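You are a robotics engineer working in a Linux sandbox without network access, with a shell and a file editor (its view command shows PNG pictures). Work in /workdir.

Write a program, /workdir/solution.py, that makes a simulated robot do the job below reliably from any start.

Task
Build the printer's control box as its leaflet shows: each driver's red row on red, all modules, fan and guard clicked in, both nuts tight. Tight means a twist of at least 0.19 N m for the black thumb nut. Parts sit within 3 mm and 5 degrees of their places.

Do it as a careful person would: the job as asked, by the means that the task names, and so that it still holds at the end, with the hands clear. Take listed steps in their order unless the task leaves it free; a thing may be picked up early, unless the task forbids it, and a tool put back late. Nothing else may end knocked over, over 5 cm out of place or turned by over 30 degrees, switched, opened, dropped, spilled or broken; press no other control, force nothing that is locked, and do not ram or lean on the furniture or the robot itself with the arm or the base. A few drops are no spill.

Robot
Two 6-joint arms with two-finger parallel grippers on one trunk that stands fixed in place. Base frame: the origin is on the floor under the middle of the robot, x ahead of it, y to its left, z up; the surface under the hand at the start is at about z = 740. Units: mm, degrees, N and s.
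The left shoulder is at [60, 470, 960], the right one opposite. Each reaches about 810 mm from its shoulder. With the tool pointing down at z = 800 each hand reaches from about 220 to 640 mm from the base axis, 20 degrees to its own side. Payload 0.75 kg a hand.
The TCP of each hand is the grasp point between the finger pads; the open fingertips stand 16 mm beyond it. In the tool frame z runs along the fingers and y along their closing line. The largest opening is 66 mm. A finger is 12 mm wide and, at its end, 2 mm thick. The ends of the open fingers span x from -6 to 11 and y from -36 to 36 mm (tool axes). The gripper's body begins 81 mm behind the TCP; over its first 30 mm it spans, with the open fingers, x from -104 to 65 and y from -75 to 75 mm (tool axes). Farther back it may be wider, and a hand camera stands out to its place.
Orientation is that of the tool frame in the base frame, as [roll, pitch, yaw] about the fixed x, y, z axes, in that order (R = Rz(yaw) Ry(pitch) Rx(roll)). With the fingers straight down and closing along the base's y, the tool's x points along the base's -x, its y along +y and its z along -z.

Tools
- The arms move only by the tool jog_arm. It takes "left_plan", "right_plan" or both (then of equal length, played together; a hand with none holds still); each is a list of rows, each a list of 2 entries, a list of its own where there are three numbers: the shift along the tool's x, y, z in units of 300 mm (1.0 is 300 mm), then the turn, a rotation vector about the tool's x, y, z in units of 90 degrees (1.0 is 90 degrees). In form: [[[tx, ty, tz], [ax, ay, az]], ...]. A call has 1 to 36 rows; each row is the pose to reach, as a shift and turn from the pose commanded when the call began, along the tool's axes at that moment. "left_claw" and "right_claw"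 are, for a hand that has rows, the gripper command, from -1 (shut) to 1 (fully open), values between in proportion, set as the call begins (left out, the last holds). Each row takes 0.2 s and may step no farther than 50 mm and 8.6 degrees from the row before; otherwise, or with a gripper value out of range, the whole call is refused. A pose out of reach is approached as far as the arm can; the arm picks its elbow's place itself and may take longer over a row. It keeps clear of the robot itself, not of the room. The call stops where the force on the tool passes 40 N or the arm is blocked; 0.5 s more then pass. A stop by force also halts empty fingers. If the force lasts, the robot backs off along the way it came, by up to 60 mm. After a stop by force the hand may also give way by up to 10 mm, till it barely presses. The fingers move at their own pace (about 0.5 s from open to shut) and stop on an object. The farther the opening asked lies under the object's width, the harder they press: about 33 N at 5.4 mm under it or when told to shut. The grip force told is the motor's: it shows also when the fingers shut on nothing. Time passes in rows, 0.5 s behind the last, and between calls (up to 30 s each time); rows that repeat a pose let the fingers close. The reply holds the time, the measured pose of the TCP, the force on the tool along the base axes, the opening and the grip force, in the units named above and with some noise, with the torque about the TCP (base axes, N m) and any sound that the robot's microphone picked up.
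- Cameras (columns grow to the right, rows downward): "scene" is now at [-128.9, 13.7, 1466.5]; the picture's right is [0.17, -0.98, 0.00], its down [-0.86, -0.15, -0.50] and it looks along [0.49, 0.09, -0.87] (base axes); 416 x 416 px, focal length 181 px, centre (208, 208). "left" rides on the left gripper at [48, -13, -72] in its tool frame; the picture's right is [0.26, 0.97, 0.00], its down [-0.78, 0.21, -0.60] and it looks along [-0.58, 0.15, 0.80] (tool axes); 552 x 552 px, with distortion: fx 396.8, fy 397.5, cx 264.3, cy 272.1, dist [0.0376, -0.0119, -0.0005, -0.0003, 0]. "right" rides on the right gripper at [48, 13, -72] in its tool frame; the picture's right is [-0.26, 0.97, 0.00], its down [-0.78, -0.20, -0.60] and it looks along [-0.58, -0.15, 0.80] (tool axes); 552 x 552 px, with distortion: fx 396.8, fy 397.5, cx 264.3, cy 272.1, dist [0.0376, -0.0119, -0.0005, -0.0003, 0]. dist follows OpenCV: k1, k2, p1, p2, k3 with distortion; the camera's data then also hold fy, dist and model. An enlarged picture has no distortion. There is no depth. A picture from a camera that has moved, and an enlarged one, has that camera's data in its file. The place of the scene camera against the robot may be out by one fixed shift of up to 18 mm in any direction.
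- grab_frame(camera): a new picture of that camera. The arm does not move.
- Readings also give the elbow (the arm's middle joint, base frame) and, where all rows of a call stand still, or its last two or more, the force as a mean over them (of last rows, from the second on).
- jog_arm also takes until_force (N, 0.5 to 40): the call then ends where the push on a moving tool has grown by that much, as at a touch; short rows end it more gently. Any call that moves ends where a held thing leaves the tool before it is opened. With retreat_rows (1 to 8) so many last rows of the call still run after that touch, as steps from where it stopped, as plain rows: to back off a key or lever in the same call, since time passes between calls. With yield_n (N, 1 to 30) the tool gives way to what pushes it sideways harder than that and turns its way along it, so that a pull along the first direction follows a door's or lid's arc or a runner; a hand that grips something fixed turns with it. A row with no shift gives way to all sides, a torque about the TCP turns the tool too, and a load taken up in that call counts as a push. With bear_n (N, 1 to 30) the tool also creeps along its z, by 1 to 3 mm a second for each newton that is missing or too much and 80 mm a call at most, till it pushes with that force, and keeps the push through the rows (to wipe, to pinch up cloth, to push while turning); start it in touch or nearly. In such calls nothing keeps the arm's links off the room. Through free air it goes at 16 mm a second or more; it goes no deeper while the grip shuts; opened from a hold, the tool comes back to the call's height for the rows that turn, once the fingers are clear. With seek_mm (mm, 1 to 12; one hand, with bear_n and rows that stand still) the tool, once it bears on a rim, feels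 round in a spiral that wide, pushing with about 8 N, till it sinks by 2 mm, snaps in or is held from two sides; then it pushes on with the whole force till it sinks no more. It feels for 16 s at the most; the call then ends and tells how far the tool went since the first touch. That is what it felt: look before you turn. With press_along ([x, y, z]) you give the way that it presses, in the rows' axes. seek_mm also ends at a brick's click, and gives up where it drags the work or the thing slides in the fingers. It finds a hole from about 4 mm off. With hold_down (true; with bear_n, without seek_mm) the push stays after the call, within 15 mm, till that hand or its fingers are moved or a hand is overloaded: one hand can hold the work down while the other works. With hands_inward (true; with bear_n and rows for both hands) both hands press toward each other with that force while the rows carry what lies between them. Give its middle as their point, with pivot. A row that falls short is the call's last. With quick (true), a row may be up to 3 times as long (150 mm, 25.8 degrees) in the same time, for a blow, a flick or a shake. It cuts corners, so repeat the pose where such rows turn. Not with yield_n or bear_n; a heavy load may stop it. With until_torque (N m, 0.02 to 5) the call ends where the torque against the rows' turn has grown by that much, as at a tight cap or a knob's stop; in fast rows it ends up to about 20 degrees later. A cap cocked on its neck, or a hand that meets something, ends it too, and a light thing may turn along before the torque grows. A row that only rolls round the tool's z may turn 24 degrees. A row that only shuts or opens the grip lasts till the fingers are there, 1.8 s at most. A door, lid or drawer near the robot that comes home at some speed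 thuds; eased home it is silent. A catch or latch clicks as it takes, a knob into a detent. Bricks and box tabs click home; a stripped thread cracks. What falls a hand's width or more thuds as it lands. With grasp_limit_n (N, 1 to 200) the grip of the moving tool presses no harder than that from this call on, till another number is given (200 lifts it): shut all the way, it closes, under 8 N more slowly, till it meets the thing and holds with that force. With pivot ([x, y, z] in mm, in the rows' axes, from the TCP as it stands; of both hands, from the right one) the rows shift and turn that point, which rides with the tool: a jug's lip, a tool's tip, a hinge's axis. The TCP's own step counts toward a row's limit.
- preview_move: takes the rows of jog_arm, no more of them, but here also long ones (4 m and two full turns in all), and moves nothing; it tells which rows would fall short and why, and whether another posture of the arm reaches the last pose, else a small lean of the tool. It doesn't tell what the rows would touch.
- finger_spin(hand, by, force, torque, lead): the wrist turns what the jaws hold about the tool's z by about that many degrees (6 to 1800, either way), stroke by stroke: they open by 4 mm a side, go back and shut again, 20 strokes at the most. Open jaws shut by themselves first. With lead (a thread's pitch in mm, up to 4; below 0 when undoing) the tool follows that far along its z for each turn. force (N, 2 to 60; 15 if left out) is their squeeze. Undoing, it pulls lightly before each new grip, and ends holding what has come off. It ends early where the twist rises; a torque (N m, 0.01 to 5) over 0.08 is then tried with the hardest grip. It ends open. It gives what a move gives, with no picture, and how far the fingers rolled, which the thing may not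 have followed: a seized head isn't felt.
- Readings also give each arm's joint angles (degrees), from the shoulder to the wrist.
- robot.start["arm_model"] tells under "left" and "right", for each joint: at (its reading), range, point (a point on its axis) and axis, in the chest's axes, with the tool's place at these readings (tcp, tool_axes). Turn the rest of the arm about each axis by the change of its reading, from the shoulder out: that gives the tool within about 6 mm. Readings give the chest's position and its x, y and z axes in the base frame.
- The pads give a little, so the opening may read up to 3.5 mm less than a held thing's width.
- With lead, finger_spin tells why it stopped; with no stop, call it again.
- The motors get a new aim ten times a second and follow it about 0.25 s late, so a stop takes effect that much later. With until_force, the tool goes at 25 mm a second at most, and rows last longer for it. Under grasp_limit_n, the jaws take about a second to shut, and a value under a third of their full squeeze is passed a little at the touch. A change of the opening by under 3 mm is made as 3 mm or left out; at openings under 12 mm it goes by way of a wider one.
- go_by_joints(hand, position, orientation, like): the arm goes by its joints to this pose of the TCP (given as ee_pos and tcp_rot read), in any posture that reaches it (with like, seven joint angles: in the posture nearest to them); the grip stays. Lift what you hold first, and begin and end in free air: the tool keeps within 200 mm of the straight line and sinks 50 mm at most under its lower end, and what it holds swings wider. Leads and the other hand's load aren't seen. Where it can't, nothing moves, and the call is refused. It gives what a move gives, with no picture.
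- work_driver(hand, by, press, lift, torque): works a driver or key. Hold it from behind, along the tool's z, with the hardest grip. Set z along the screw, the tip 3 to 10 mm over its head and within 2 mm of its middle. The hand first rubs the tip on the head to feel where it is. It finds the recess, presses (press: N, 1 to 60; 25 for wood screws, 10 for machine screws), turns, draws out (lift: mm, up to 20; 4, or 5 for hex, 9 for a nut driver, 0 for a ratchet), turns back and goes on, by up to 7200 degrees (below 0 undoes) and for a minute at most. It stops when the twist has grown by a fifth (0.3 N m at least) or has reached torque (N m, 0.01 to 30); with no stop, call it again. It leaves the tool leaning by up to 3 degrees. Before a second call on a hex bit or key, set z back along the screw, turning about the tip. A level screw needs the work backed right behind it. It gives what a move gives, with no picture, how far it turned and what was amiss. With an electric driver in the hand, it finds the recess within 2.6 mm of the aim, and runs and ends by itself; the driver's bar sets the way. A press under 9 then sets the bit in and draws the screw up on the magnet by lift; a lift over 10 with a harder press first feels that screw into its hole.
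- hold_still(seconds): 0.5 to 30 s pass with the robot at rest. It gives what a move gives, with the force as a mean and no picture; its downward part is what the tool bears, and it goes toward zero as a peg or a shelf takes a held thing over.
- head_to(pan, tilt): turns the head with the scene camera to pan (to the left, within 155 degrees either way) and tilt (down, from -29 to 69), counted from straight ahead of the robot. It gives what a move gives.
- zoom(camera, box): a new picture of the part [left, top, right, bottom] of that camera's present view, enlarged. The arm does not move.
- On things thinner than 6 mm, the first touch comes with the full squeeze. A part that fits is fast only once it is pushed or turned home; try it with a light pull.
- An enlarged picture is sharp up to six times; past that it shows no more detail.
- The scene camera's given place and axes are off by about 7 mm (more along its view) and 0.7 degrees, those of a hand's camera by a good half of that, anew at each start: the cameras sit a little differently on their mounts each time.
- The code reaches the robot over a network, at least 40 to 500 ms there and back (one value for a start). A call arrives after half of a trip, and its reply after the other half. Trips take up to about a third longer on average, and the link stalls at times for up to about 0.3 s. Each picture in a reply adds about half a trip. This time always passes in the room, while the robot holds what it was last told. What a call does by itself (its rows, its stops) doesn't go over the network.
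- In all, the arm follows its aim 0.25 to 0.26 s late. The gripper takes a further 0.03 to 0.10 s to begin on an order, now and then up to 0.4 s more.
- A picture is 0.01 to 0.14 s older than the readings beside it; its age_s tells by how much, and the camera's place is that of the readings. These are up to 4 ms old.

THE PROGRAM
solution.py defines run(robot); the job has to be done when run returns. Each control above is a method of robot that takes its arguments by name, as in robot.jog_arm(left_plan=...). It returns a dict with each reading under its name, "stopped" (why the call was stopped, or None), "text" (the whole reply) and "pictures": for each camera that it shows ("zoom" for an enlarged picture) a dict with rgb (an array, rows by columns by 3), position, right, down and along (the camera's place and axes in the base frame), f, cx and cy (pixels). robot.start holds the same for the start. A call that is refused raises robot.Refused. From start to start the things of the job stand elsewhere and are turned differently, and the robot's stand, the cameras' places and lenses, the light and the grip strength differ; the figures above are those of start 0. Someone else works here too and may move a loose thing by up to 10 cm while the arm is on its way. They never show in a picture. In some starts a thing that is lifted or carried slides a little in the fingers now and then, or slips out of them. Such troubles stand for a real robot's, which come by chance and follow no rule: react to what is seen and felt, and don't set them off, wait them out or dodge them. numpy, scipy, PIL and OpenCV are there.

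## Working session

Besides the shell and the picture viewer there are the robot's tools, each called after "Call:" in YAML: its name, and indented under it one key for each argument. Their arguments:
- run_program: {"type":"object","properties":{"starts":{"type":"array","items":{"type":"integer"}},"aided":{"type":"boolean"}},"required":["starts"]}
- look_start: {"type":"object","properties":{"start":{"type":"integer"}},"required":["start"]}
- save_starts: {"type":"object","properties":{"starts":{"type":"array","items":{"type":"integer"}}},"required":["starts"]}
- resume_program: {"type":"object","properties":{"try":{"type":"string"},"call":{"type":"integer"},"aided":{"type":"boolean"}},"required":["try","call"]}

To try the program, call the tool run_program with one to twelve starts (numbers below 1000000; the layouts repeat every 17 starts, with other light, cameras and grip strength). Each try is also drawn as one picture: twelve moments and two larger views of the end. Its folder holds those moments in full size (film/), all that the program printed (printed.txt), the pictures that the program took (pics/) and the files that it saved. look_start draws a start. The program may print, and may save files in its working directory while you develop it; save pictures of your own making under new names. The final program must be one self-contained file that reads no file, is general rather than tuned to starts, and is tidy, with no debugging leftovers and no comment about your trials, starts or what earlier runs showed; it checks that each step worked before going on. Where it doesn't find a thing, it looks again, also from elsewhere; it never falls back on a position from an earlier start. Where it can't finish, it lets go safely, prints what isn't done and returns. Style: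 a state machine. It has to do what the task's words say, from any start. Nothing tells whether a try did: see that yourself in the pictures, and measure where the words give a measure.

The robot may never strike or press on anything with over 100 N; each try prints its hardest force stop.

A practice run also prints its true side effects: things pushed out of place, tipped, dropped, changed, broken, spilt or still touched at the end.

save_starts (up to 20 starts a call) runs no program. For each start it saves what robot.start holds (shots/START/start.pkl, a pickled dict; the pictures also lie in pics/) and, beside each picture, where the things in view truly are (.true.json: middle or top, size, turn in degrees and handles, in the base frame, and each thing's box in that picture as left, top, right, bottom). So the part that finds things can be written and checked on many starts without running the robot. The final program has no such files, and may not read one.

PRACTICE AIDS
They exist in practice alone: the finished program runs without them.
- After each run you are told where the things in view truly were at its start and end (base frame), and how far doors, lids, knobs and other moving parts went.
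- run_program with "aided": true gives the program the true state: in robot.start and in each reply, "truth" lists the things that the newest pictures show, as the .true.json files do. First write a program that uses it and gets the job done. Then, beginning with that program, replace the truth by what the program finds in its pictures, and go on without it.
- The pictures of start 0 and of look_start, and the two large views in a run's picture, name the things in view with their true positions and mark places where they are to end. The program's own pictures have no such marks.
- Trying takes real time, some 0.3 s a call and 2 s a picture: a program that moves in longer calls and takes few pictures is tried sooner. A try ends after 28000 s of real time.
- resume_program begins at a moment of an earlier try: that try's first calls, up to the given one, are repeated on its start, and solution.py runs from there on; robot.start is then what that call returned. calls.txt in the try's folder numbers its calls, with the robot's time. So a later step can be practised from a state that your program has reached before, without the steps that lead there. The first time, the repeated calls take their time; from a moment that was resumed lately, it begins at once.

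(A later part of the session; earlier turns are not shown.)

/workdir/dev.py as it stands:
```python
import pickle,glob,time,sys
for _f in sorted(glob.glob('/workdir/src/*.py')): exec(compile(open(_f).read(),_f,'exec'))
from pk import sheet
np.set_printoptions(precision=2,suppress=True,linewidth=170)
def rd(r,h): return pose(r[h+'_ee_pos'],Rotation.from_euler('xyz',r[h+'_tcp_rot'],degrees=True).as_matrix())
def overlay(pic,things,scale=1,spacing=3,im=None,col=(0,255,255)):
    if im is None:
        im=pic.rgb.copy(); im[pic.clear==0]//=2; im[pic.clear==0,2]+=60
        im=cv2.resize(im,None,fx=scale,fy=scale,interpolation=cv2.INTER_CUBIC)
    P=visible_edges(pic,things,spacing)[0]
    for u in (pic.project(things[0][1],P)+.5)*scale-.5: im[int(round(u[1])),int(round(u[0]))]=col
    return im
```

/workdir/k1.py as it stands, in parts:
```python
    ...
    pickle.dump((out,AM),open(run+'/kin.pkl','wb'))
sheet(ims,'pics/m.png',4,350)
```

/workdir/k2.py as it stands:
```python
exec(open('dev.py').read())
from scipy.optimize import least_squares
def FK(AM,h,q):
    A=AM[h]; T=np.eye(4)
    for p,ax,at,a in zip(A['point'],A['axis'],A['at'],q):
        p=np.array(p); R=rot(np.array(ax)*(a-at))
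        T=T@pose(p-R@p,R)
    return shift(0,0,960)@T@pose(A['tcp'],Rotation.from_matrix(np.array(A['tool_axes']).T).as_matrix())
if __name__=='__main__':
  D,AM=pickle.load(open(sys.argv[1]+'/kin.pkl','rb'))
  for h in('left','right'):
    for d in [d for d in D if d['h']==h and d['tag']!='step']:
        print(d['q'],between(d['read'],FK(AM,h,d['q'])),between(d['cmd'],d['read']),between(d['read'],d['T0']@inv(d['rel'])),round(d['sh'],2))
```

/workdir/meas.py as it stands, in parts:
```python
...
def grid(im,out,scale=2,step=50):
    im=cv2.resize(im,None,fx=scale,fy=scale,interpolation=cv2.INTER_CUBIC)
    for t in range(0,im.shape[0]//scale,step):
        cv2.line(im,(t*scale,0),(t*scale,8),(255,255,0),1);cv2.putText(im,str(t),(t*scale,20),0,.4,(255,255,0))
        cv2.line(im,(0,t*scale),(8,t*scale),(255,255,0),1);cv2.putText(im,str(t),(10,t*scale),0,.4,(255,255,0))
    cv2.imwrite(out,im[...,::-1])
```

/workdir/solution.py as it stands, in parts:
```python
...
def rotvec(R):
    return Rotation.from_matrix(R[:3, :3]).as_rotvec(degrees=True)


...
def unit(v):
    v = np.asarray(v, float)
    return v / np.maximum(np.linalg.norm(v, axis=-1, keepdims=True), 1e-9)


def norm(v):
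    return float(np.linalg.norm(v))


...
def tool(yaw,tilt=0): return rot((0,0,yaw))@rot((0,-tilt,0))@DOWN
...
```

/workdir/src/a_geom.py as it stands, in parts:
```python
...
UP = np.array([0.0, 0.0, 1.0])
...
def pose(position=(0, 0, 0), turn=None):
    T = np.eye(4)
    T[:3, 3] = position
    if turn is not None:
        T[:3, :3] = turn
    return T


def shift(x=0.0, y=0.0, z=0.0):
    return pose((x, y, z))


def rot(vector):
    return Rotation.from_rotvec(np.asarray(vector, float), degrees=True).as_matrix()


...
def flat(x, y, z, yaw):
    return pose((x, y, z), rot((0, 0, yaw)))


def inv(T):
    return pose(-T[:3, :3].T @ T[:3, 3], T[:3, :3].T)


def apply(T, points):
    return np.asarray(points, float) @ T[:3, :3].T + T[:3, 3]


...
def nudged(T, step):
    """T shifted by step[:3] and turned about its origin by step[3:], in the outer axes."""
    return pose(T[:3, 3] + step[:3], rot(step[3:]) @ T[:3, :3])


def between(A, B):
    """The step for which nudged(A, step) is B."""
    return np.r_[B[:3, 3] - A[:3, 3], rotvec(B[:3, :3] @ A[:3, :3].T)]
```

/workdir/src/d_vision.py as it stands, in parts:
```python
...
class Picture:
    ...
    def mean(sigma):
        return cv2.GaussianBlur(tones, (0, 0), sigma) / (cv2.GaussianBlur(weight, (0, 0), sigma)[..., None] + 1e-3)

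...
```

```bash
cd /workdir && cat > k3.py <<'EOF'
exec(open('k2.py').read().split("if __name__")[0])
IDX=[0,1,3,4,5,6]
def chain(AM,h,q):
    A=AM[h]; T=shift(0,0,960); P=[];X=[]
    for p,ax,at,a in zip(A['point'],A['axis'],A['at'],q):
        p=np.array(p); R=rot(np.array(ax)*(a-at)); P.append(apply(T,p)); X.append(T[:3,:3]@ax)
        T=T@pose(p-R@p,R)
    return np.array(P)[IDX],np.array(X)[IDX],T@pose(A['tcp'],Rotation.from_matrix(np.array(A['tool_axes']).T).as_matrix())
def torque(P,X,T):
    # point masses: upper arm middle, forearm middle, hand
    W=T[:3,3]-200*T[:3,2]
    M=[((P[1]+P[2])/2,.8,1),((P[2]+W)/2,.75,2),(W+T[:3,2]*70,.85,5)]
    return np.array([sum(m*9.81e-3*np.dot(X[j],np.cross(c-P[j],-UP)) for c,m,l in M if l>=j) for j in range(6)])
if __name__=='__main__':
 for run in sys.argv[1:]:
  D,AM=pickle.load(open(run+'/kin.pkl','rb'))
  for h in('left','right'):
    E=[d for d in D if d['h']==h and d['tag']!='step' and d['sh']>.54]
    names=sorted({d['n'] for d in E})
    for d in E: d['tau']=torque(*chain(AM,h,d['q']))
    def res(x,mode,show=False):
        out=[]
        for d in E:
            dq=np.zeros(7); dq[IDX]=x[:6]+(x[6:12]*d['tau'] if 's' in mode else 0)
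            Tt=FK(AM,h,d['q']+dq)@inv(FK(AM,h,d['q']))@d['read']
            if 't' in mode: Tt=Tt@nudged(np.eye(4),x[12:18])
            if 'b' in mode: Tt=nudged(shift(60,470*(1 if h=='left' else -1),960),x[18:24])@shift(-60,-470*(1 if h=='left' else -1),-960)@Tt
            k=names.index(d['n']); O=d['T0']@flat(x[24+3*k],x[25+3*k],0,x[26+3*k])
            e=between(O,Tt@d['rel']); out.append(e/[.5,.5,.5,.25,.25,.15])
            if show: print(d['q'],d['tau'][[1,2,4]],e,round(d['sh'],2))
        pr=np.r_[[3]*6,[1.5]*6,[3]*3,[.5]*3,[3]*3,[.5]*3,[.5]*6]
        return np.r_[np.ravel(out),x/pr]
    for mode in('','s','st','sb','stb'):
        r=least_squares(res,np.zeros(30),args=(mode,),loss='soft_l1')
        e=res(r.x,mode)[:-30].reshape(-1,6)*[.5,.5,.5,.25,.25,.15]
        print(run,h,mode,'cost %.1f'%r.cost,'rms',np.sqrt((e**2).mean(0)),'\n   off',r.x[:6],'sag',r.x[6:12],'tool',r.x[12:18],'base',r.x[18:24])
        if mode=='st' and h=='left' and run==sys.argv[1]: res(r.x,mode,True)
EOF
python k3.py runs/009_start4 runs/009_start5
```

```text
runs/009_start4 left  cost 77.5 rms [0.51 0.61 0.97 0.27 0.22 0.12] 
   off [ 0.47  0.62 -0.46 -2.54  3.24 -0.43] sag [-0. -0. -0.  0.  0.  0.] tool [ 0.  0. -0. -0.  0. -0.] base [-0.  0.  0.  0. -0. -0.]
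runs/009_start4 left s cost 75.5 rms [0.45 0.6  1.06 0.28 0.22 0.1 ] 
   off [ 0.46  0.74 -0.62 -2.55  3.25 -0.4 ] sag [-0.   -0.01  0.03 -0.46  0.38  0.01] tool [-0.  0. -0. -0. -0. -0.] base [-0. -0.  0. -0.  0.  0.]
runs/009_start4 left st cost 73.6 rms [0.44 0.55 1.05 0.24 0.23 0.11] 
   off [ 0.47  0.62 -0.38 -2.53  3.23 -0.34] sag [-0.   -0.01 -0.02 -0.47  0.31  0.01] tool [-0.   -0.46  0.16 -0.12  0.06  0.01] base [-0. -0.  0.  0. -0.  0.]
[ 35.   -5.2   0.  119.6   1.2  69.2  23.8] [ 3.88  3.24 -0.04] [ 0.15  0.09  0.3   0.04 -0.03 -0.02] 0.74
[ 33.9  11.7   0.  105.1  11.   72.3  49.5] [ 5.47  3.13 -0.09] [-0.47 -0.19 -0.95 -0.31  0.03 -0.13] 0.77
[  8.5  -6.9   0.  132.8   3.7  53.2 -51.9] [3.38 2.93 0.01] [-0.35  0.61  0.16 -0.05  0.19 -0.05] 0.71
[ 40.6  -6.2   0.  129.1  -1.3  55.5  27.3] [3.57 3.04 0.02] [ 0.06 -0.34  0.18 -0.01  0.41  0.08] 0.7
[ 34.1   1.2   0.  125.7  -1.5  51.9  31.1] [4.19 2.89 0.01] [ 0.42 -0.2  -0.63  0.03  0.31  0.01] 0.73
[ 33.9  -4.9   0.  121.    0.   65.9  17.2] [ 3.88  3.22 -0.02] [-0.   -0.14  0.45 -0.03 -0.04 -0.02] 0.75
[ 24.4   2.9   0.  111.4  -1.9  72.1 -18.3] [ 4.68  3.22 -0.07] [ 0.26  0.14 -0.4   0.18 -0.16  0.04] 0.77
[ -14.    -2.     0.   138.4   37.8   48.  -113.2] [ 3.47  2.51 -0.1 ] [ 0.36  0.67  0.76 -0.33  0.04  0.01] 0.69
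[ 48.5  -1.7   0.  124.9  -7.7  53.4  58.8] [4.05 3.05 0.03] [ 0.1  -0.13 -0.03  0.08  0.4   0.17] 0.72
[ -16.4   12.5    0.   112.7   23.3   67.2 -125.6] [ 5.26  2.84 -0.14] [-0.32 -0.14 -0.63 -0.53 -0.04 -0.02] 0.7
[ 73.2   8.9   0.  115.6 -24.8  61.5 110.9] [ 5.    2.94 -0.08] [-0.11 -0.49  0.34 -0.08  0.07  0.29] 0.68
[ 10.1  -5.7   0.  132.1   9.9  49.  -59.1] [3.53 2.95 0.04] [-0.14  0.45  0.32  0.    0.08  0.02] 0.71
[ 29.6   8.5   0.  108.4   3.7  77.   14.2] [ 5.1   3.07 -0.14] [ 0.1  -0.19 -0.9  -0.09 -0.19 -0.06] 0.77
[26.6 16.7  0.  95.1 10.1 76.4 53.2] [ 6.08  3.27 -0.08] [-0.08  0.84 -1.15 -0.27  0.06 -0.16] 0.77
[ 47.3  18.2   0.  108.3 -12.3  52.8  90.1] [5.86 2.91 0.  ] [-0.24  0.07 -0.73 -0.04  0.25  0.06] 0.72
[ 14.9   6.8   0.  118.4  -2.3  57.8 -66.7] [ 4.77  2.91 -0.03] [-0.37  0.2  -0.36 -0.02  0.01 -0.06] 0.74
[ 42.4  25.6   0.   84.    1.   68.1 -17.5] [7.02 3.42 0.02] [-0.47 -0.86 -0.39 -0.57 -0.65 -0.04] 0.67
[58.3 15.2  0.  98.6 -7.8 59.4 39.1] [6.04 3.37 0.07] [ 1.42  0.19  1.37 -0.31 -0.18 -0.22] 0.56
[53.4 32.4  0.  72.2  1.  76.9 61.5] [ 7.61  3.47 -0.02] [-0.22  1.7   0.73 -0.25  0.11  0.06] 0.69
[ 67.6  31.2   0.   91.9 -33.   48.5  81.1] [7.19 3.14 0.03] [-0.68  0.04  3.69 -0.25  0.05  0.15] 0.55
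runs/009_start4 left sb cost 39.4 rms [0.45 0.55 0.76 0.18 0.21 0.09] 
   off [ 0.92  0.3  -0.26 -2.46  3.06 -0.39] sag [ 0.   -0.02  0.07 -0.25  0.22  0.01] tool [ 0. -0. -0.  0. -0.  0.] base [ 9.97  0.15  0.84  0.38  0.02 -0.02]
runs/009_start4 left stb cost 31.9 rms [0.41 0.38 0.54 0.15 0.19 0.09] 
   off [ 1.04  0.09  0.13 -2.45  2.98 -0.39] sag [-0.    0.01  0.05  0.01 -0.21  0.  ] tool [ 1.08  0.13 -1.51  0.14  0.06  0.02] base [12.36 -0.32 -0.88  0.33 -0.24 -0.03]
runs/009_start4 right  cost 44.8 rms [0.35 0.52 0.97 0.16 0.2  0.07] 
   off [ 1.32  0.58 -0.64 -3.26  0.54 -3.64] sag [-0.  0.  0.  0. -0.  0.] tool [-0. -0.  0.  0.  0.  0.] base [-0. -0. -0.  0. -0. -0.]
runs/009_start4 right s cost 42.3 rms [0.39 0.56 0.91 0.16 0.16 0.07] 
   off [ 1.31  0.63 -1.36 -3.29  0.46 -3.66] sag [ 0.   -0.02  0.25 -0.08  0.56 -0.01] tool [-0. -0. -0. -0. -0. -0.] base [ 0. -0.  0.  0.  0.  0.]
runs/009_start4 right st cost 29.0 rms [0.29 0.31 0.71 0.14 0.15 0.07] 
   off [ 1.26  0.61 -1.42 -3.28  0.67 -3.67] sag [-0.   -0.01  0.2   0.61  0.67 -0.  ] tool [ 1.37  0.6   0.85  0.04 -0.12 -0.09] base [ 0. -0. -0.  0. -0.  0.]
runs/009_start4 right sb cost 34.0 rms [0.27 0.5  0.65 0.22 0.1  0.08] 
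   off [ 1.15  0.11 -0.89 -3.12  0.84 -3.86] sag [-0.    0.    0.   -0.27  0.48 -0.01] tool [ 0.  0.  0.  0. -0. -0.] base [-1.45 -0.1  -2.29 -0.43  0.07  0.03]
runs/009_start4 right stb cost 22.8 rms [0.26 0.31 0.46 0.15 0.13 0.07] 
   off [ 1.3  -0.05 -0.79 -3.16  0.71 -3.61] sag [ 0.    0.02  0.1   0.53  0.35 -0.  ] tool [ 1.39  0.35  0.72 -0.1  -0.17 -0.08] base [ 1.14  1.   -1.39 -0.36 -0.06  0.03]
runs/009_start5 left  cost 56.4 rms [0.27 0.68 0.65 0.2  0.23 0.04] 
   off [ 0.52 -0.07  0.27 -0.95 -2.39 -1.59] sag [ 0.  0.  0.  0. -0. -0.] tool [ 0.  0.  0. -0. -0.  0.] base [-0.  0.  0.  0.  0.  0.]
runs/009_start5 left s cost 54.3 rms [0.29 0.75 0.64 0.18 0.22 0.04] 
   off [ 0.63 -0.29 -0.02 -0.98 -2.44 -1.56] sag [ 0.    0.02  0.14  0.07  0.38 -0.  ] tool [-0. -0. -0. -0.  0.  0.] base [ 0.  0. -0.  0.  0.  0.]
runs/009_start5 left st cost 30.8 rms [0.25 0.47 0.74 0.16 0.2  0.03] 
   off [ 0.81 -0.67  0.56 -0.96 -2.72 -1.68] sag [ 0.    0.06  0.16  0.56 -0.51  0.  ] tool [ 2.47 -0.34 -1.56 -0.03 -0.2   0.04] base [-0. -0. -0. -0. -0.  0.]
runs/009_start5 left sb cost 28.3 rms [0.27 0.58 0.54 0.17 0.23 0.03] 
   off [ 0.62  0.17  0.04 -0.9  -2.36 -1.68] sag [ 0.   -0.01  0.01 -0.36 -0.03 -0.  ] tool [-0.  0. -0. -0.  0.  0.] base [-6.78  1.81 -0.05  0.15 -0.1  -0.02]
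runs/009_start5 left stb cost 21.2 rms [0.19 0.4  0.57 0.14 0.19 0.04] 
   off [ 0.71 -0.29  0.35 -0.91 -2.39 -1.58] sag [-0.    0.02  0.03 -0.26 -0.58 -0.  ] tool [ 1.26 -0.35 -1.85  0.06 -0.1   0.04] base [-3.89  1.34 -2.01  0.18 -0.1  -0.02]
runs/009_start5 right  cost 87.9 rms [0.56 0.58 1.16 0.23 0.23 0.08] 
   off [ 1.15  0.09  0.04 -0.99 -2.03  1.11] sag [ 0. -0. -0. -0. -0.  0.] tool [-0. -0. -0.  0. -0.  0.] base [-0.  0. -0.  0.  0.  0.]
runs/009_start5 right s cost 75.8 rms [0.68 0.8  1.14 0.25 0.23 0.09] 
   off [ 1.08 -0.89  0.01 -1.06 -2.51  1.43] sag [ 0.    0.04  0.38  0.46 -0.19 -0.  ] tool [ 0.  0.  0. -0. -0.  0.] base [0. 0. 0. 0. 0. 0.]
runs/009_start5 right st cost 42.1 rms [0.47 0.51 0.72 0.19 0.2  0.09] 
   off [ 0.95 -1.01 -0.07 -1.02 -2.07  1.02] sag [-0.    0.07  0.29  1.81  0.11 -0.  ] tool [ 2.96  0.44  1.22  0.06 -0.33  0.01] base [-0.  0.  0. -0.  0.  0.]
runs/009_start5 right sb cost 46.8 rms [0.42 0.57 0.83 0.26 0.13 0.09] 
   off [ 0.6   0.41 -0.76 -0.86 -1.84  0.89] sag [-0.   -0.02  0.09 -0.05  0.41 -0.  ] tool [-0. -0. -0. -0. -0.  0.] base [-7.99 -3.42 -0.77 -0.23 -0.18  0.02]
runs/009_start5 right stb cost 32.5 rms [0.37 0.41 0.55 0.19 0.16 0.1 ] 
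   off [ 0.75  0.26 -0.63 -0.89 -1.85  0.97] sag [-0.    0.01  0.14  0.9   0.25 -0.  ] tool [ 1.87  0.26  0.48 -0.09 -0.25  0.02] base [-4.93 -2.38 -0.14 -0.11 -0.32  0.02]
```

```bash
cd /workdir && cat > k4.py <<'EOF'
exec(open('k2.py').read().split("if __name__")[0])
D,AM=pickle.load(open(sys.argv[1]+'/kin.pkl','rb'))
for h in sys.argv[2:]:
    E=[d for d in D if d['h']==h and d['tag']=='step']
    O=E[0]['read']@E[0]['rel']
    for d in E:
        print(between(E[0]['cmd'],d['cmd'])[:3],'read',between(E[0]['cmd'],d['read']),'err',between(d['read'],O@inv(d['rel'])),d['F'],d['q'][[0,1,3,5]])
EOF
python k4.py runs/009_start4 left; python k4.py runs/009_start5 right
```

```text
[0. 0. 0.] read [-4.1  0.5 -2.6  0.3  0.5 -0.1] err [-0.  0.  0. -0. -0.  0.] [-8.7, 4.9, 0.8] [ 27.7  15.5 116.3  48.8]
[1. 0. 0.] read [-2.6  0.7 -3.2  0.3  0.6  0.1] err [ 0.15  0.08  0.27  0.02 -0.07 -0.04] [-10.7, 4.5, 1.5] [ 27.5  15.8 116.   48.9]
[2. 0. 0.] read [-2.3  0.7 -3.1  0.3  0.5  0.1] err [ 0.15  0.07  0.3  -0.    0.02 -0.04] [-9.7, 3.7, 0.8] [ 27.5  15.8 115.9  48.9]
[3. 0. 0.] read [-1.5  0.9 -3.3  0.4  0.6  0.1] err [-0.03  0.03  0.15 -0.08 -0.04  0.03] [-9.6, 4.6, 0.2] [ 27.4  15.9 115.8  49. ]
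[4. 0. 0.] read [ 0.   1.2 -2.7  0.4  0.6  0.1] err [-0.07  0.16  0.08 -0.06 -0.02  0.04] [-9.5, 4.6, 1.4] [ 27.3  16.  115.5  49.2]
[5. 0. 0.] read [ 0.8  0.9 -3.6  0.4  0.6  0.1] err [-0.09  0.16  0.5  -0.05  0.03  0.04] [-9.5, 4.6, 0.0] [ 27.3  16.2 115.3  49.2]
[4. 0. 0.] read [ 1.   0.9 -3.5  0.4  0.6  0.1] err [-0.06  0.13  0.46 -0.06  0.01  0.05] [-7.1, 3.7, 1.3] [ 27.2  16.3 115.3  49.2]
[3. 0. 0.] read [ 1.2  0.9 -3.5  0.4  0.6  0.1] err [-0.15  0.14  0.48 -0.05  0.01  0.05] [-3.4, 2.3, 0.8] [ 27.2  16.3 115.2  49.2]
[2. 0. 0.] read [ 1.1  0.8 -3.5  0.4  0.6  0.1] err [-0.17  0.28  0.37 -0.03  0.02  0.04] [4.1, -0.7, 1.8] [ 27.2  16.3 115.2  49.2]
[1. 0. 0.] read [ 0.7  0.5 -3.7  0.4  0.6  0.1] err [-0.15  0.24  0.45 -0.03  0.04  0.03] [1.4, 0.0, 0.7] [ 27.3  16.3 115.3  49.2]
[0. 0. 0.] read [-0.7  0.9 -4.3  0.5  0.8  0.1] err [-0.13  0.24  0.12 -0.03  0.01  0.03] [5.4, -2.1, 1.7] [ 27.4  16.3 115.5  49.2]
[-1.  0.  0.] read [-1.6  1.2 -4.9  0.6  0.9  0.1] err [-0.14  0.27  0.15 -0.06  0.04  0.01] [5.6, -2.2, 1.8] [ 27.4  16.3 115.6  49.2]
[-2.  0.  0.] read [-3.3   1.6  -6.    0.6   1.1   0.09] err [ 0.03  0.08  0.08 -0.01 -0.01  0.  ] [7.4, -3.0, 0.6] [ 27.4  16.3 115.9  49.1]
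[-3.  0.  0.] read [-4.4   1.9  -6.7   0.7   1.1   0.09] err [ 0.11 -0.27 -0.01 -0.06  0.04  0.01] [7.7, -2.9, 0.1] [ 27.5  16.3 116.1  49. ]
[-3.  1.  0.] read [-5.2   2.   -7.3   0.7   1.2   0.09] err [ 0.08 -0.02  0.09 -0.02  0.06 -0.  ] [6.5, -3.5, -1.1] [ 27.5  16.3 116.3  49. ]
[-3.  2.  0.] read [-5.4   2.1  -7.4   0.8   1.3   0.09] err [ 0.09 -0.04  0.1  -0.11 -0.02  0.  ] [6.5, -3.6, -0.4] [ 27.5  16.3 116.3  48.9]
[-3.  3.  0.] read [-6.2   2.9  -7.6   0.8   1.4   0.09] err [ 0.15 -0.17 -0.22 -0.08 -0.04 -0.02] [7.6, -5.9, -2.2] [ 27.5  16.2 116.4  48.9]
[-3.  4.  0.] read [-5.9   3.9  -7.8   0.8   1.3   0.09] err [ 0.04 -0.35 -0.24 -0.06  0.09 -0.02] [8.4, -4.0, -0.7] [ 27.3  16.2 116.5  48.9]
[-3.  5.  0.] read [-6.7   4.7  -8.8   0.9   1.5   0.09] err [-0.26 -0.32 -0.23 -0.14 -0.05 -0.05] [6.6, -5.0, -1.3] [ 27.3  16.2 116.8  48.7]
[-3.  6.  0.] read [-6.4   6.   -8.7   0.9   1.5   0.09] err [-0.13 -0.37 -0.4  -0.13  0.04 -0.04] [7.4, -3.7, -1.4] [ 27.1  16.2 116.8  48.7]
[-3.  5.  0.] read [-6.5   6.1  -8.8   0.9   1.5   0.09] err [-0.16 -0.37 -0.34 -0.11  0.03 -0.04] [5.3, -2.1, -1.2] [ 27.   16.2 116.8  48.7]
[-3.  4.  0.] read [-6.6   6.1  -8.7   0.9   1.5   0.09] err [-0.11 -0.36 -0.4  -0.12  0.03 -0.04] [3.8, -1.2, -2.1] [ 27.1  16.2 116.9  48.7]
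[-3.  3.  0.] read [-7.2   5.4  -8.8   0.9   1.4   0.09] err [ 0.05 -0.53 -0.25 -0.13  0.07 -0.05] [3.9, -2.3, -1.5] [ 27.2  16.2 116.9  48.7]
[-3.  2.  0.] read [-7.4   5.   -8.7   0.9   1.4   0.09] err [ 0.1  -0.55 -0.24 -0.13  0.04 -0.05] [1.7, -0.6, -2.0] [ 27.3  16.1 116.9  48.7]
[-3.  1.  0.] read [-7.5   4.4  -8.6   0.8   1.4   0.09] err [ 0.14 -0.4  -0.22 -0.02  0.03 -0.05] [1.8, 1.3, -1.8] [ 27.4  16.1 116.9  48.7]
[-3.  0.  0.] read [-7.4   3.6  -8.4   0.8   1.4   0.09] err [-0.03 -0.28 -0.17 -0.05 -0.02 -0.04] [-4.3, 3.6, -2.9] [ 27.5  16.1 116.8  48.7]
[-3. -1.  0.] read [-7.3   2.9  -8.2   0.8   1.3   0.09] err [-0.06 -0.28 -0.1  -0.06  0.03 -0.02] [-4.7, 3.9, -1.4] [ 27.6  16.1 116.8  48.7]
[-3. -2.  0.] read [-7.3   1.9  -7.9   0.8   1.2   0.19] err [ 0.13 -0.36  0.01 -0.08  0.03 -0.09] [-6.0, 4.9, -3.0] [ 27.7  16.1 116.7  48.7]
[-3. -2.  1.] read [-7.2   1.6  -7.6   0.8   1.2   0.19] err [ 0.09 -0.31 -0.04 -0.07  0.07 -0.1 ] [-1.6, 2.3, -2.4] [ 27.8  16.1 116.6  48.8]
[-3. -2.  2.] read [-7.8   1.7  -7.3   0.9   1.4   0.19] err [ 0.13 -0.35 -0.1  -0.09  0.   -0.08] [-2.5, 1.9, -4.1] [ 27.8  16.1 116.6  49. ]
[-3. -2.  3.] read [-7.8   1.6  -7.1   0.9   1.4   0.19] err [ 0.18 -0.31 -0.03 -0.09  0.03 -0.1 ] [-3.3, 2.4, -3.3] [ 27.8  16.1 116.6  49.1]
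[-3. -2.  4.] read [-8.1   1.7  -6.8   1.    1.5   0.09] err [ 0.13 -0.25 -0.05 -0.12  0.04  0.  ] [-2.8, 2.4, -5.6] [ 27.8  16.1 116.5  49.3]
[-3. -2.  5.] read [-8.3   1.7  -6.6   1.    1.7   0.09] err [ 0.09 -0.14  0.1  -0.06 -0.03  0.01] [-2.3, 1.1, -6.1] [ 27.8  16.  116.5  49.5]
[-3. -2.  6.] read [-8.2   1.6  -6.3   1.    1.6   0.09] err [ 0.14 -0.14  0.04 -0.07  0.03 -0.  ] [0.1, -0.6, -6.3] [ 27.8  16.  116.4  49.5]
[-3. -2.  5.] read [-8.1   1.5  -6.1   1.    1.6   0.09] err [ 0.13 -0.1   0.11 -0.08  0.02 -0.01] [0.2, 0.4, -4.7] [ 27.8  16.  116.4  49.5]
[-3. -2.  4.] read [-8.    1.4  -5.8   1.    1.6   0.09] err [ 0.18 -0.11 -0.02 -0.09 -0.03 -0.01] [0.4, -0.2, -3.7] [ 27.9  16.  116.4  49.5]
[-3. -2.  3.] read [-7.5   1.1  -5.7   0.9   1.4   0.09] err [ 0.22 -0.13 -0.01 -0.06  0.02 -0.02] [0.6, 0.4, -0.2] [ 27.9  16.  116.4  49.4]
[-3. -2.  2.] read [-7.3   1.1  -5.4   0.9   1.4   0.09] err [ 0.16 -0.25 -0.2  -0.06 -0.   -0.02] [0.7, -0.5, -1.1] [ 27.9  16.  116.3  49.4]
[-3. -2.  1.] read [-6.7   0.7  -5.7   0.8   1.2   0.09] err [ 0.08 -0.18  0.09 -0.01  0.03 -0.03] [3.4, -0.7, 0.2] [ 27.9  16.  116.3  49.2]
[-3. -2.  0.] read [-6.4   0.5  -5.8   0.7   1.1   0.09] err [ 0.13 -0.16  0.2   0.02  0.04 -0.03] [0.2, 0.1, 0.4] [ 27.9  16.  116.3  49.1]
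[-3. -2. -1.] read [-5.9   0.2  -5.8   0.6   1.    0.09] err [ 0.2  -0.21  0.14  0.04 -0.04 -0.  ] [1.5, -0.2, 1.0] [ 27.9  16.  116.3  48.9]
[-3. -2. -2.] read [-5.6  0.  -5.9  0.6  0.9  0.1] err [ 0.23 -0.24  0.16 -0.02 -0.05  0.01] [-0.9, 1.2, 2.3] [ 27.9  16.  116.4  48.7]
[0. 0. 0.] read [-4.1 -2.5 -6.8 -0.7  0.4  0.1] err [-0.  0.  0. -0. -0. -0.] [-13.9, -11.3, 1.6] [42.5 42.2 71.7 67. ]
[1. 0. 0.] read [-3.5 -2.7 -7.2 -0.7  0.4  0.1] err [ 0.08  0.03  0.11  0.   -0.02 -0.06] [-13.2, -11.8, 1.5] [42.4 42.3 71.6 67. ]
[2. 0. 0.] read [-2.3 -1.9 -6.5 -0.7  0.4  0.1] err [-0.19 -0.02  0.11  0.03 -0.04 -0.08] [-11.5, -10.7, 1.2] [42.4 42.4 71.2 67.2]
[3. 0. 0.] read [-1.  -1.7 -5.9 -0.6  0.5  0. ] err [-0.04 -0.08 -0.02 -0.06 -0.08 -0.05] [-13.9, -12.7, 1.2] [42.3 42.6 70.6 67.6]
[4. 0. 0.] read [-0.7 -1.6 -5.7 -0.6  0.5  0. ] err [-0.07 -0.07 -0.13 -0.04 -0.07 -0.06] [-12.5, -11.5, 0.7] [42.2 42.7 70.5 67.6]
[5. 0. 0.] read [ 0.8 -2.3 -5.9 -0.6  0.5  0. ] err [ 0.09  0.02  0.06 -0.03 -0.05 -0.07] [-14.0, -12.3, 1.1] [42.1 42.9 70.2 67.8]
[4. 0. 0.] read [ 1.1 -2.2 -5.8 -0.6  0.5  0. ] err [ 0.05  0.05 -0.01 -0.03 -0.07 -0.09] [-12.7, -10.7, 0.8] [42.1 42.9 70.1 67.8]
[3. 0. 0.] read [ 1.1 -2.2 -5.8 -0.6  0.5  0. ] err [ 0.1   0.08 -0.09 -0.03 -0.07 -0.09] [-2.9, -2.6, 1.9] [42.  42.9 70.1 67.8]
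[2. 0. 0.] read [ 0.9 -2.3 -6.1 -0.6  0.6  0. ] err [ 0.09  0.11 -0.09 -0.06 -0.12 -0.08] [4.6, 4.3, 2.8] [42.1 42.9 70.1 67.8]
[1. 0. 0.] read [ 0.6 -2.4 -6.5 -0.7  0.6  0. ] err [ 0.01  0.01 -0.24 -0.02 -0.09 -0.08] [5.6, 3.6, 3.1] [42.1 42.9 70.2 67.8]
[0. 0. 0.] read [-1.3  -3.5  -8.7  -0.9   0.9   0.01] err [-0.07 -0.17 -0.11 -0.02 -0.08 -0.04] [7.0, 5.9, 2.8] [42.1 42.9 70.7 67.7]
[-1.  0.  0.] read [-1.6  -3.5  -9.1  -0.9   0.9   0.01] err [-0.11 -0.01 -0.01 -0.03 -0.08 -0.  ] [7.7, 6.1, 1.8] [42.1 42.9 70.7 67.6]
[-2.  0.  0.] read [ -3.2   -3.8  -10.9   -1.     1.     0.11] err [-0.24 -0.07 -0.02 -0.05 -0.05 -0.07] [7.9, 6.4, 2.6] [42.2 42.9 71.1 67.4]
[-3.  0.  0.] read [ -4.4   -3.8  -12.1   -1.1    1.1    0.11] err [-0.4   0.    0.29 -0.04 -0.05 -0.06] [3.4, 0.9, -0.1] [42.3 42.9 71.3 67.3]
[-3.  1.  0.] read [ -5.3   -3.3  -11.9   -1.1    1.1    0.11] err [-0.13  0.03  0.05 -0.02 -0.03 -0.05] [3.0, 2.9, 0.9] [42.4 42.9 71.4 67.3]
[-3.  2.  0.] read [ -6.5   -2.1  -11.9   -1.1    1.1    0.11] err [-0.13  0.04  0.06 -0.03 -0.05 -0.01] [0.6, -0.1, -0.5] [42.6 42.9 71.4 67.3]
[-3.  3.  0.] read [ -6.6   -1.9  -11.8   -1.1    1.1    0.11] err [-0.16  0.1  -0.01 -0.02 -0.07 -0.03] [-2.6, -3.9, 0.0] [42.6 42.9 71.4 67.3]
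[-3.  4.  0.] read [ -6.5   -1.6  -11.6   -1.1    1.1    0.11] err [-0.17  0.04  0.01 -0.   -0.07 -0.02] [-8.8, -9.3, -0.9] [42.7 42.9 71.3 67.4]
[-3.  5.  0.] read [-5.6   1.1  -9.4  -0.9   0.9   0.11] err [-0.34 -0.03  0.05  0.02 -0.08 -0.01] [-10.6, -10.9, -1.2] [42.8 42.9 70.8 67.5]
[-3.  6.  0.] read [-5.6   1.6  -8.8  -0.8   0.8   0.11] err [-0.05  0.02  0.04 -0.04 -0.06 -0.03] [-11.3, -11.0, 0.3] [42.8 43.  70.6 67.6]
[-3.  5.  0.] read [-5.4   1.9  -8.6  -0.8   0.8   0.11] err [-0.11 -0.    0.04 -0.03 -0.06 -0.02] [-9.9, -10.2, -0.4] [42.8 43.  70.6 67.6]
[-3.  4.  0.] read [-5.4   2.   -8.6  -0.8   0.8   0.11] err [-0.1  -0.01  0.03 -0.02 -0.08 -0.01] [-1.2, -1.6, 1.1] [42.9 43.  70.5 67.6]
[-3.  3.  0.] read [-5.3   1.6  -8.8  -0.8   0.8   0.11] err [-0.11  0.05  0.04 -0.05 -0.04 -0.05] [4.9, 5.0, 1.7] [42.8 43.  70.6 67.6]
[-3.  2.  0.] read [-5.4   0.8  -9.4  -0.9   0.9   0.01] err [-0.22 -0.11  0.02 -0.03 -0.03 -0.01] [6.7, 6.9, 0.7] [42.8 43.  70.7 67.6]
[-3.  1.  0.] read [ -6.4   -1.7  -11.7   -1.2    1.2    0.01] err [-0.23 -0.11  0.31  0.02 -0.07 -0.04] [8.3, 8.6, 1.1] [42.6 43.  71.2 67.6]
[-3.  0.  0.] read [ -7.1   -2.7  -13.3   -1.3    1.3    0.01] err [-0.49 -0.1   0.26  0.01 -0.04 -0.05] [7.8, 9.1, -1.1] [42.6 43.  71.6 67.4]
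[-3. -1.  0.] read [ -7.2   -2.9  -13.4   -1.3    1.3    0.01] err [-0.49 -0.09  0.25 -0.01 -0.02 -0.05] [7.5, 8.4, 0.1] [42.6 42.9 71.6 67.3]
[-3. -2.  0.] read [ -7.2   -4.2  -14.6   -1.3    1.3    0.01] err [-0.11 -0.09  0.23  0.   -0.05 -0.05] [9.5, 8.7, -0.1] [42.5 42.9 71.9 67.1]
[-3. -2.  1.] read [ -7.5   -4.6  -15.    -1.3    1.4    0.02] err [-0.15 -0.07  0.33 -0.05 -0.1  -0.06] [4.5, 5.2, -1.5] [42.5 42.9 72.  67. ]
[-3. -2.  2.] read [ -7.5   -4.6  -14.9   -1.3    1.4    0.02] err [-0.15 -0.1   0.38 -0.04 -0.09 -0.06] [1.7, 1.1, -2.1] [42.5 42.9 72.  67. ]
[-3. -2.  3.] read [ -7.6   -4.7  -14.7   -1.4    1.4    0.02] err [-0.15 -0.08  0.45  0.05 -0.03 -0.05] [0.5, 0.2, -3.4] [42.5 42.9 72.  67.1]
[-3. -2.  4.] read [ -7.7   -4.7  -14.5   -1.4    1.4    0.02] err [-0.11 -0.11  0.27  0.02 -0.08 -0.06] [10.1, 8.7, -3.4] [42.5 42.9 72.  67.1]
[-3. -2.  5.] read [ -7.4   -5.   -14.4   -1.4    1.4    0.02] err [-0.42 -0.21  0.28  0.01 -0.03 -0.07] [8.3, 8.6, -3.9] [42.4 42.8 72.1 67.1]
[-3. -2.  6.] read [ -7.3   -5.4  -14.3   -1.4    1.5    0.02] err [-0.46 -0.21  0.29 -0.01 -0.09 -0.06] [9.0, 7.3, -3.6] [42.4 42.8 72.1 67.2]
[-3. -2.  5.] read [ -7.3   -5.7  -14.2   -1.4    1.5    0.02] err [-0.54 -0.09  0.3  -0.02 -0.08 -0.07] [6.2, 6.4, -3.1] [42.4 42.8 72.1 67.2]
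[-3. -2.  4.] read [ -7.4   -5.8  -14.1   -1.4    1.5    0.02] err [-0.51 -0.12  0.27 -0.03 -0.08 -0.08] [7.6, 7.0, -2.3] [42.4 42.7 72.2 67.2]
[-3. -2.  3.] read [ -7.5   -5.9  -14.1   -1.4    1.5    0.02] err [-0.48 -0.15  0.3  -0.05 -0.05 -0.09] [8.5, 8.2, -1.5] [42.4 42.7 72.2 67.2]
[-3. -2.  2.] read [ -7.5   -6.   -14.1   -1.4    1.5   -0.08] err [-0.52 -0.15  0.21 -0.04 -0.1   0.01] [9.7, 8.6, -0.5] [42.4 42.7 72.3 67.1]
[-3. -2.  1.] read [ -7.6   -6.1  -14.1   -1.4    1.5   -0.08] err [-0.42 -0.13  0.24 -0.04 -0.07  0.01] [4.0, 4.4, 0.2] [42.4 42.7 72.3 67.1]
[-3. -2.  0.] read [ -7.3   -6.   -14.1   -1.3    1.4   -0.08] err [-0.45 -0.12  0.27 -0.05 -0.03  0.01] [4.3, 4.2, 0.5] [42.4 42.7 72.3 67. ]
[-3. -2. -1.] read [ -7.1   -5.9  -14.1   -1.3    1.4   -0.08] err [-0.43 -0.12  0.22 -0.02 -0.1   0.01] [1.3, 2.2, 0.6] [42.3 42.7 72.3 66.9]
[-3. -2. -2.] read [ -6.8   -5.5  -14.2   -1.2    1.3   -0.09] err [-0.28 -0.21  0.32  0.01 -0.1   0.02] [3.6, 3.8, 0.9] [42.3 42.7 72.3 66.8]
```

```bash
cd /workdir
cat > k5.py <<'EOF'
exec(open('k3.py').read().split("if __name__=='__main__':\n for run")[0])
import matplotlib; matplotlib.use('Agg'); import matplotlib.pyplot as plt
def IK(AM,h,T,q):
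    q=q.copy()
    for _ in range(20):
        P,X,F=chain(AM,h,q); J=np.vstack([np.cross(X,F[:3,3]-P).T*np.pi/180,X.T])
        q[IDX]+=np.clip(np.linalg.solve(J,between(F,T)),-20,20)
    return q
fig,ax=plt.subplots(2,6,figsize=(20,8))
for run in sys.argv[1:]:
  D,AM=pickle.load(open(run+'/kin.pkl','rb'))
  for h in('left','right'):
    E=[d for d in D if d['h']==h and d['tag']!='step']
    R=[]
    for a,b in zip(E,E[1:]):
        qc=IK(AM,h,b['cmd'],b['q']); q=IK(AM,h,b['read'],b['q']); qp=IK(AM,h,nudged(b['cmd'],between(b['cmd'],a['cmd'])*.15),b['q'])
        R.append((qc[IDX]-q[IDX],(qc-qp)[IDX],torque(*chain(AM,h,q))))
    R=np.array(R)
    for j in range(6):
        ax[0,j].plot(R[:,1,j],R[:,0,j],'.'); ax[0,j].set_xlim(-6,6);ax[0,j].grid(True)
        ax[1,j].scatter(R[:,2,j],R[:,0,j],c=np.where(R[:,1,j]>0,'r','b'),marker='x' if h=='left' else '.');ax[1,j].grid(True)
plt.tight_layout();plt.savefig('pics/m.png',dpi=70)
EOF
python k5.py runs/009_start4 runs/009_start5
```

```text
Traceback (most recent call last):
  File "/workdir/k5.py", line 2, in <module>
    import matplotlib; matplotlib.use('Agg'); import matplotlib.pyplot as plt
    ^^^^^^^^^^^^^^^^^
ModuleNotFoundError: No module named 'matplotlib'
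```

View /workdir/pics/m.png

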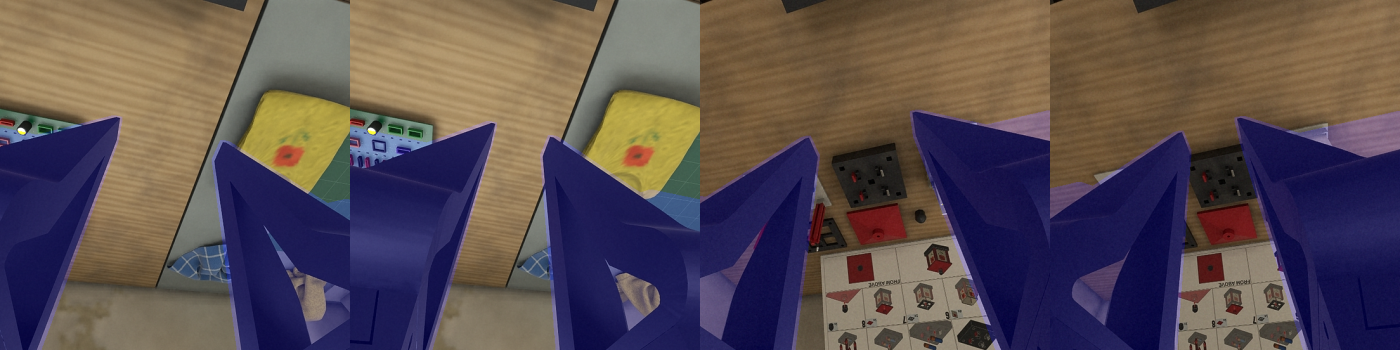

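```bash
cd /workdir && cat > plot.py <<'EOF'
import cv2,numpy as np
def panel(series,title='',size=(330,260),lines=False):
    W,H=size; im=np.full((H,W,3),255,np.uint8)
    X=np.concatenate([np.ravel(s[0]) for s in series]);Y=np.concatenate([np.ravel(s[1]) for s in series])
    x0,x1,y0,y1=X.min(),X.max(),Y.min(),Y.max(); x1+=1e-6;y1+=1e-6
    fx=lambda x:(35+(np.asarray(x)-x0)/(x1-x0)*(W-45)).astype(int); fy=lambda y:(H-20-(np.asarray(y)-y0)/(y1-y0)*(H-40)).astype(int)
    def ticks(a,b):
        s=10**np.floor(np.log10((b-a)/3)); s*=[m for m in(1,2,5,10) if (b-a)/(s*m)<7][0]; return np.arange(np.ceil(a/s),np.floor(b/s)+1)*s
    for t in ticks(x0,x1): cv2.line(im,(int(fx(t)),15),(int(fx(t)),H-18),(215,)*3); cv2.putText(im,'%g'%round(t,4),(int(fx(t))-8,H-5),0,.35,(0,0,0))
    for t in ticks(y0,y1): cv2.line(im,(33,int(fy(t))),(W-5,int(fy(t))),(215,)*3); cv2.putText(im,'%g'%round(t,4),(1,int(fy(t))+3),0,.35,(0,0,0))
    C=[(0,0,220),(220,0,0),(0,150,0),(0,140,255),(180,0,180),(120,120,0),(0,0,0),(120,120,120)]
    for k,s in enumerate(series):
        p=np.c_[fx(s[0]),fy(s[1])]
        if lines: cv2.polylines(im,[p.astype(np.int32)],False,C[k%8])
        for u in p: cv2.circle(im,(int(u[0]),int(u[1])),2,C[k%8],-1)
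    cv2.putText(im,title,(40,11),0,.4,(0,0,0)); return im
def grid(ims,cols,out='pics/m.png'):
    while len(ims)%cols: ims.append(np.full_like(ims[0],255))
    cv2.imwrite(out,np.vstack([np.hstack(ims[i:i+cols]) for i in range(0,len(ims),cols)]))
EOF
cat > k5.py <<'EOF'
exec(open('k3.py').read().split("if __name__=='__main__':\n for run")[0])
from plot import *
def IK(AM,h,T,q):
    q=q.copy()
    for _ in range(20):
        P,X,F=chain(AM,h,q); J=np.vstack([np.cross(X,F[:3,3]-P).T*np.pi/180,X.T])
        q[IDX]+=np.clip(np.linalg.solve(J,between(F,T)),-20,20)
    return q
A=[]
for run in sys.argv[1:]:
  D,AM=pickle.load(open(run+'/kin.pkl','rb'))
  for h in('left','right'):
    E=[d for d in D if d['h']==h and d['tag']!='step']
    R=[]
    for a,b in zip(E,E[1:]):
        qc=IK(AM,h,b['cmd'],b['q']); q=IK(AM,h,b['read'],b['q']); qp=IK(AM,h,nudged(b['cmd'],between(b['cmd'],a['cmd'])*.15),b['q'])
        R.append((qc[IDX]-q[IDX],(qc-qp)[IDX],torque(*chain(AM,h,q))))
    A.append(np.array(R))
grid([panel([(np.clip(R[:,1,j],-5,5),R[:,0,j]) for R in A],'lag vs move j%d'%j,(260,260)) for j in range(6)]+[panel([(R[:,2,j],R[:,0,j]) for R in A],'lag vs tau',(260,260)) for j in range(6)],6)
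EOF
python k5.py runs/009_start4 runs/009_start5
```

```text
(no output)
```

View /workdir/pics/m.png

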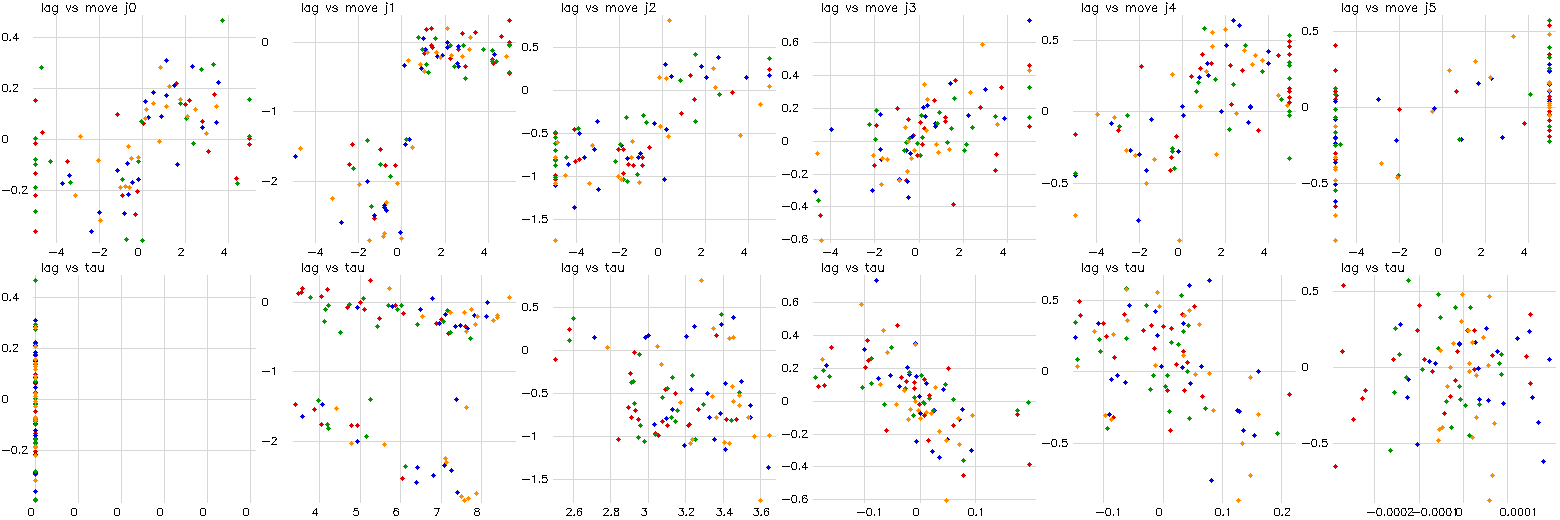

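```bash
cd /workdir && cat > src/f_arm.py <<'EOF'


# ---------------------------------------------------------------- the arms

JOINTS = [0, 1, 3, 4, 5, 6]


def tool_axes(yaw, tilt=0.0):
    """The tool pointing down, leaning by tilt toward the compass direction yaw."""
    return rot((0, 0, yaw)) @ rot((0, -tilt, 0)) @ np.diag([-1.0, 1.0, -1.0])


class Linkage:
    """The joints of one arm, as their readings place the tool."""

    def __init__(self, model, chest):
        self.points = np.array(model['point'])[JOINTS] + chest
        self.axes = unit(np.array(model['axis'])[JOINTS])
        self.zero = np.array(model['at'])[JOINTS]
        self.low, self.high = np.array(model['range'])[JOINTS].T
        self.tool = pose(model['tcp'] + chest, Rotation.from_matrix(np.transpose(model['tool_axes'])).as_matrix())

    def chain(self, q):
        """The tool's pose, and a point on each joint's axis with the axis."""
        T, points, axes = np.eye(4), [], []
        for point, axis, R in zip(self.points, self.axes, rot(self.axes * (q - self.zero)[:, None])):
            points.append(T[:3, :3] @ point + T[:3, 3])
            axes.append(T[:3, :3] @ axis)
            T = T @ pose(point - R @ point, R)
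        return T @ self.tool, np.array(points), np.array(axes)

    def place(self, q):
        return self.chain(q)[0]

    def rates(self, q):
        """The tool's pose, and its step for a degree of each joint."""
        T, points, axes = self.chain(q)
        return T, np.vstack([np.cross(axes, T[:3, 3] - points).T * np.pi / 180, axes.T])

    def solve(self, target, q):
        for _ in range(30):
            T, J = self.rates(q)
            miss = between(T, target)
            if norm(miss) < 0.005:
                break
            step = np.linalg.solve(J.T @ J + 1e-3 * np.eye(6), J.T @ miss)
            q = q + step * min(1.0, 25 / np.abs(step).max())
        return q
EOF
cat > x2.py <<'EOF'
import pickle
def rd(r,h): return pose(r[h+'_ee_pos'],Rotation.from_euler('xyz',r[h+'_tcp_rot'],degrees=True).as_matrix())
def run(robot):
    out=[]; cmd={}
    def jog(h,Ts,rest=0,tag='',**k):
        rows=[[list((inv(cmd[h])@T)[:3,3]/300),list(rotvec(inv(cmd[h])@T)/90)] for T in Ts+[Ts[-1]]*rest]
        r=robot.jog_arm(**{h+'_plan':rows},**k); cmd[h]=Ts[-1]
        out.append(dict(h=h,tag=tag,cmd=cmd[h],read=rd(r,h),q=np.array(r[h+'_joint angles'])[JOINTS],F=np.r_[r[h+'_force'],r[h+'_torque']],t=r['time_s'])); return r
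    for h,s in(('left',1),('right',-1)):
        robot.go_by_joints(hand=h,position=[220,520*s,1080],orientation=[180,0,180]); cmd[h]=pose((220,520*s,1080),tool_axes(0))
    h='right'; L=Linkage(robot.start['arm_model'][h],np.array([0,0,960.]))
    for T in (pose((290,40,860),tool_axes(90,15)),pose((400,-170,860),tool_axes(0,0))):
        d=between(cmd[h],T); r=jog(h,[nudged(cmd[h],d*s) for s in np.linspace(0,1,25)[1:]])
        q0=L.solve(T,out[-1]['q'])
        for j in range(6):
            a=(1,2.5,1.5,1.5,1.5,1.5)[j]
            for v in np.r_[np.linspace(0,a,8)[1:],np.linspace(a,-a,21)[1:],np.linspace(-a,0,8)[1:]]:
                jog(h,[L.place(q0+np.eye(6)[j]*v)],tag=j)
        for n in (1,2,4,8,16):
            jog(h,[shift(0,0,15*k)@T for k in (1,2)],tag='up')
            jog(h,[shift(0,0,30-30*(k+1)/n)@T for k in range(n)],tag='down%d'%n)
            for _ in range(3): jog(h,[T],tag='wait')
    pickle.dump((out,robot.start['arm_model']),open('lag.pkl','wb'))
EOF
cat src/*.py x2.py > solution.py
```

```text
(no output)
```

Call:
run_program:
  starts: [4]

```text
start 4: the program ran to its end; ended at 392 s after 462 calls; force stops 0; side effects: none; picture: runs/010_start4/film.png
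truly, at the start (base frame, mm): steel base plate middle [455.0, 71.0, 775.0], turned -95.0 degrees; main board middle [421.0, 303.0, 766.0], turned -89.0 degrees; vented hood middle [665.0, 334.0, 772.0], turned -72.0 degrees; motor driver middle [518.0, -133.0, 761.0], turned -100.0 degrees; motor driver middle [512.0, -172.0, 761.0], turned -100.0 degrees; motor driver middle [505.0, -212.0, 761.0], turned -100.0 degrees; motor driver middle [498.0, -251.0, 761.0], turned -100.0 degrees; motor driver middle [453.0, -243.0, 761.0], turned -100.0 degrees; radio module middle [473.0, -125.0, 757.0], turned -100.0 degrees; heat sink middle [466.0, -164.0, 758.0], turned -100.0 degrees; heater relay middle [459.0, -204.0, 759.0], turned -100.0 degrees; terminal block middle [428.0, -117.0, 759.0], turned -100.0 degrees; terminal block middle [421.0, -156.0, 759.0], turned -100.0 degrees; red blade fuse middle [414.0, -196.0, 760.0], turned -100.0 degrees; yellow blade fuse middle [407.0, -235.0, 760.0], turned -100.0 degrees; cooling fan middle [639.0, 115.0, 750.0], turned -114.0 degrees
truly, at the end (base frame, mm): steel base plate middle [455.0, 71.0, 775.0], turned -95.0 degrees; main board middle [421.0, 303.0, 766.0], turned -89.0 degrees; vented hood middle [665.0, 334.0, 772.0], turned -72.0 degrees; spacer sleeve middle [597.0, -40.0, 766.0], turned 107.0 degrees; spacer sleeve middle [612.0, -90.0, 766.0], turned 107.0 degrees; motor driver middle [518.0, -133.0, 761.0], turned -100.0 degrees; motor driver middle [512.0, -172.0, 761.0], turned -100.0 degrees; motor driver middle [505.0, -212.0, 761.0], turned -100.0 degrees; motor driver middle [498.0, -251.0, 761.0], turned -100.0 degrees; motor driver middle [453.0, -243.0, 761.0], turned -100.0 degrees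; radio module middle [473.0, -125.0, 757.0], turned -100.0 degrees; heat sink middle [466.0, -164.0, 758.0], turned -100.0 degrees; heater relay middle [459.0, -204.0, 759.0], turned -100.0 degrees; terminal block middle [428.0, -117.0, 759.0], turned -100.0 degrees; terminal block middle [421.0, -156.0, 759.0], turned -100.0 degrees; red blade fuse middle [414.0, -196.0, 760.0], turned -100.0 degrees
```

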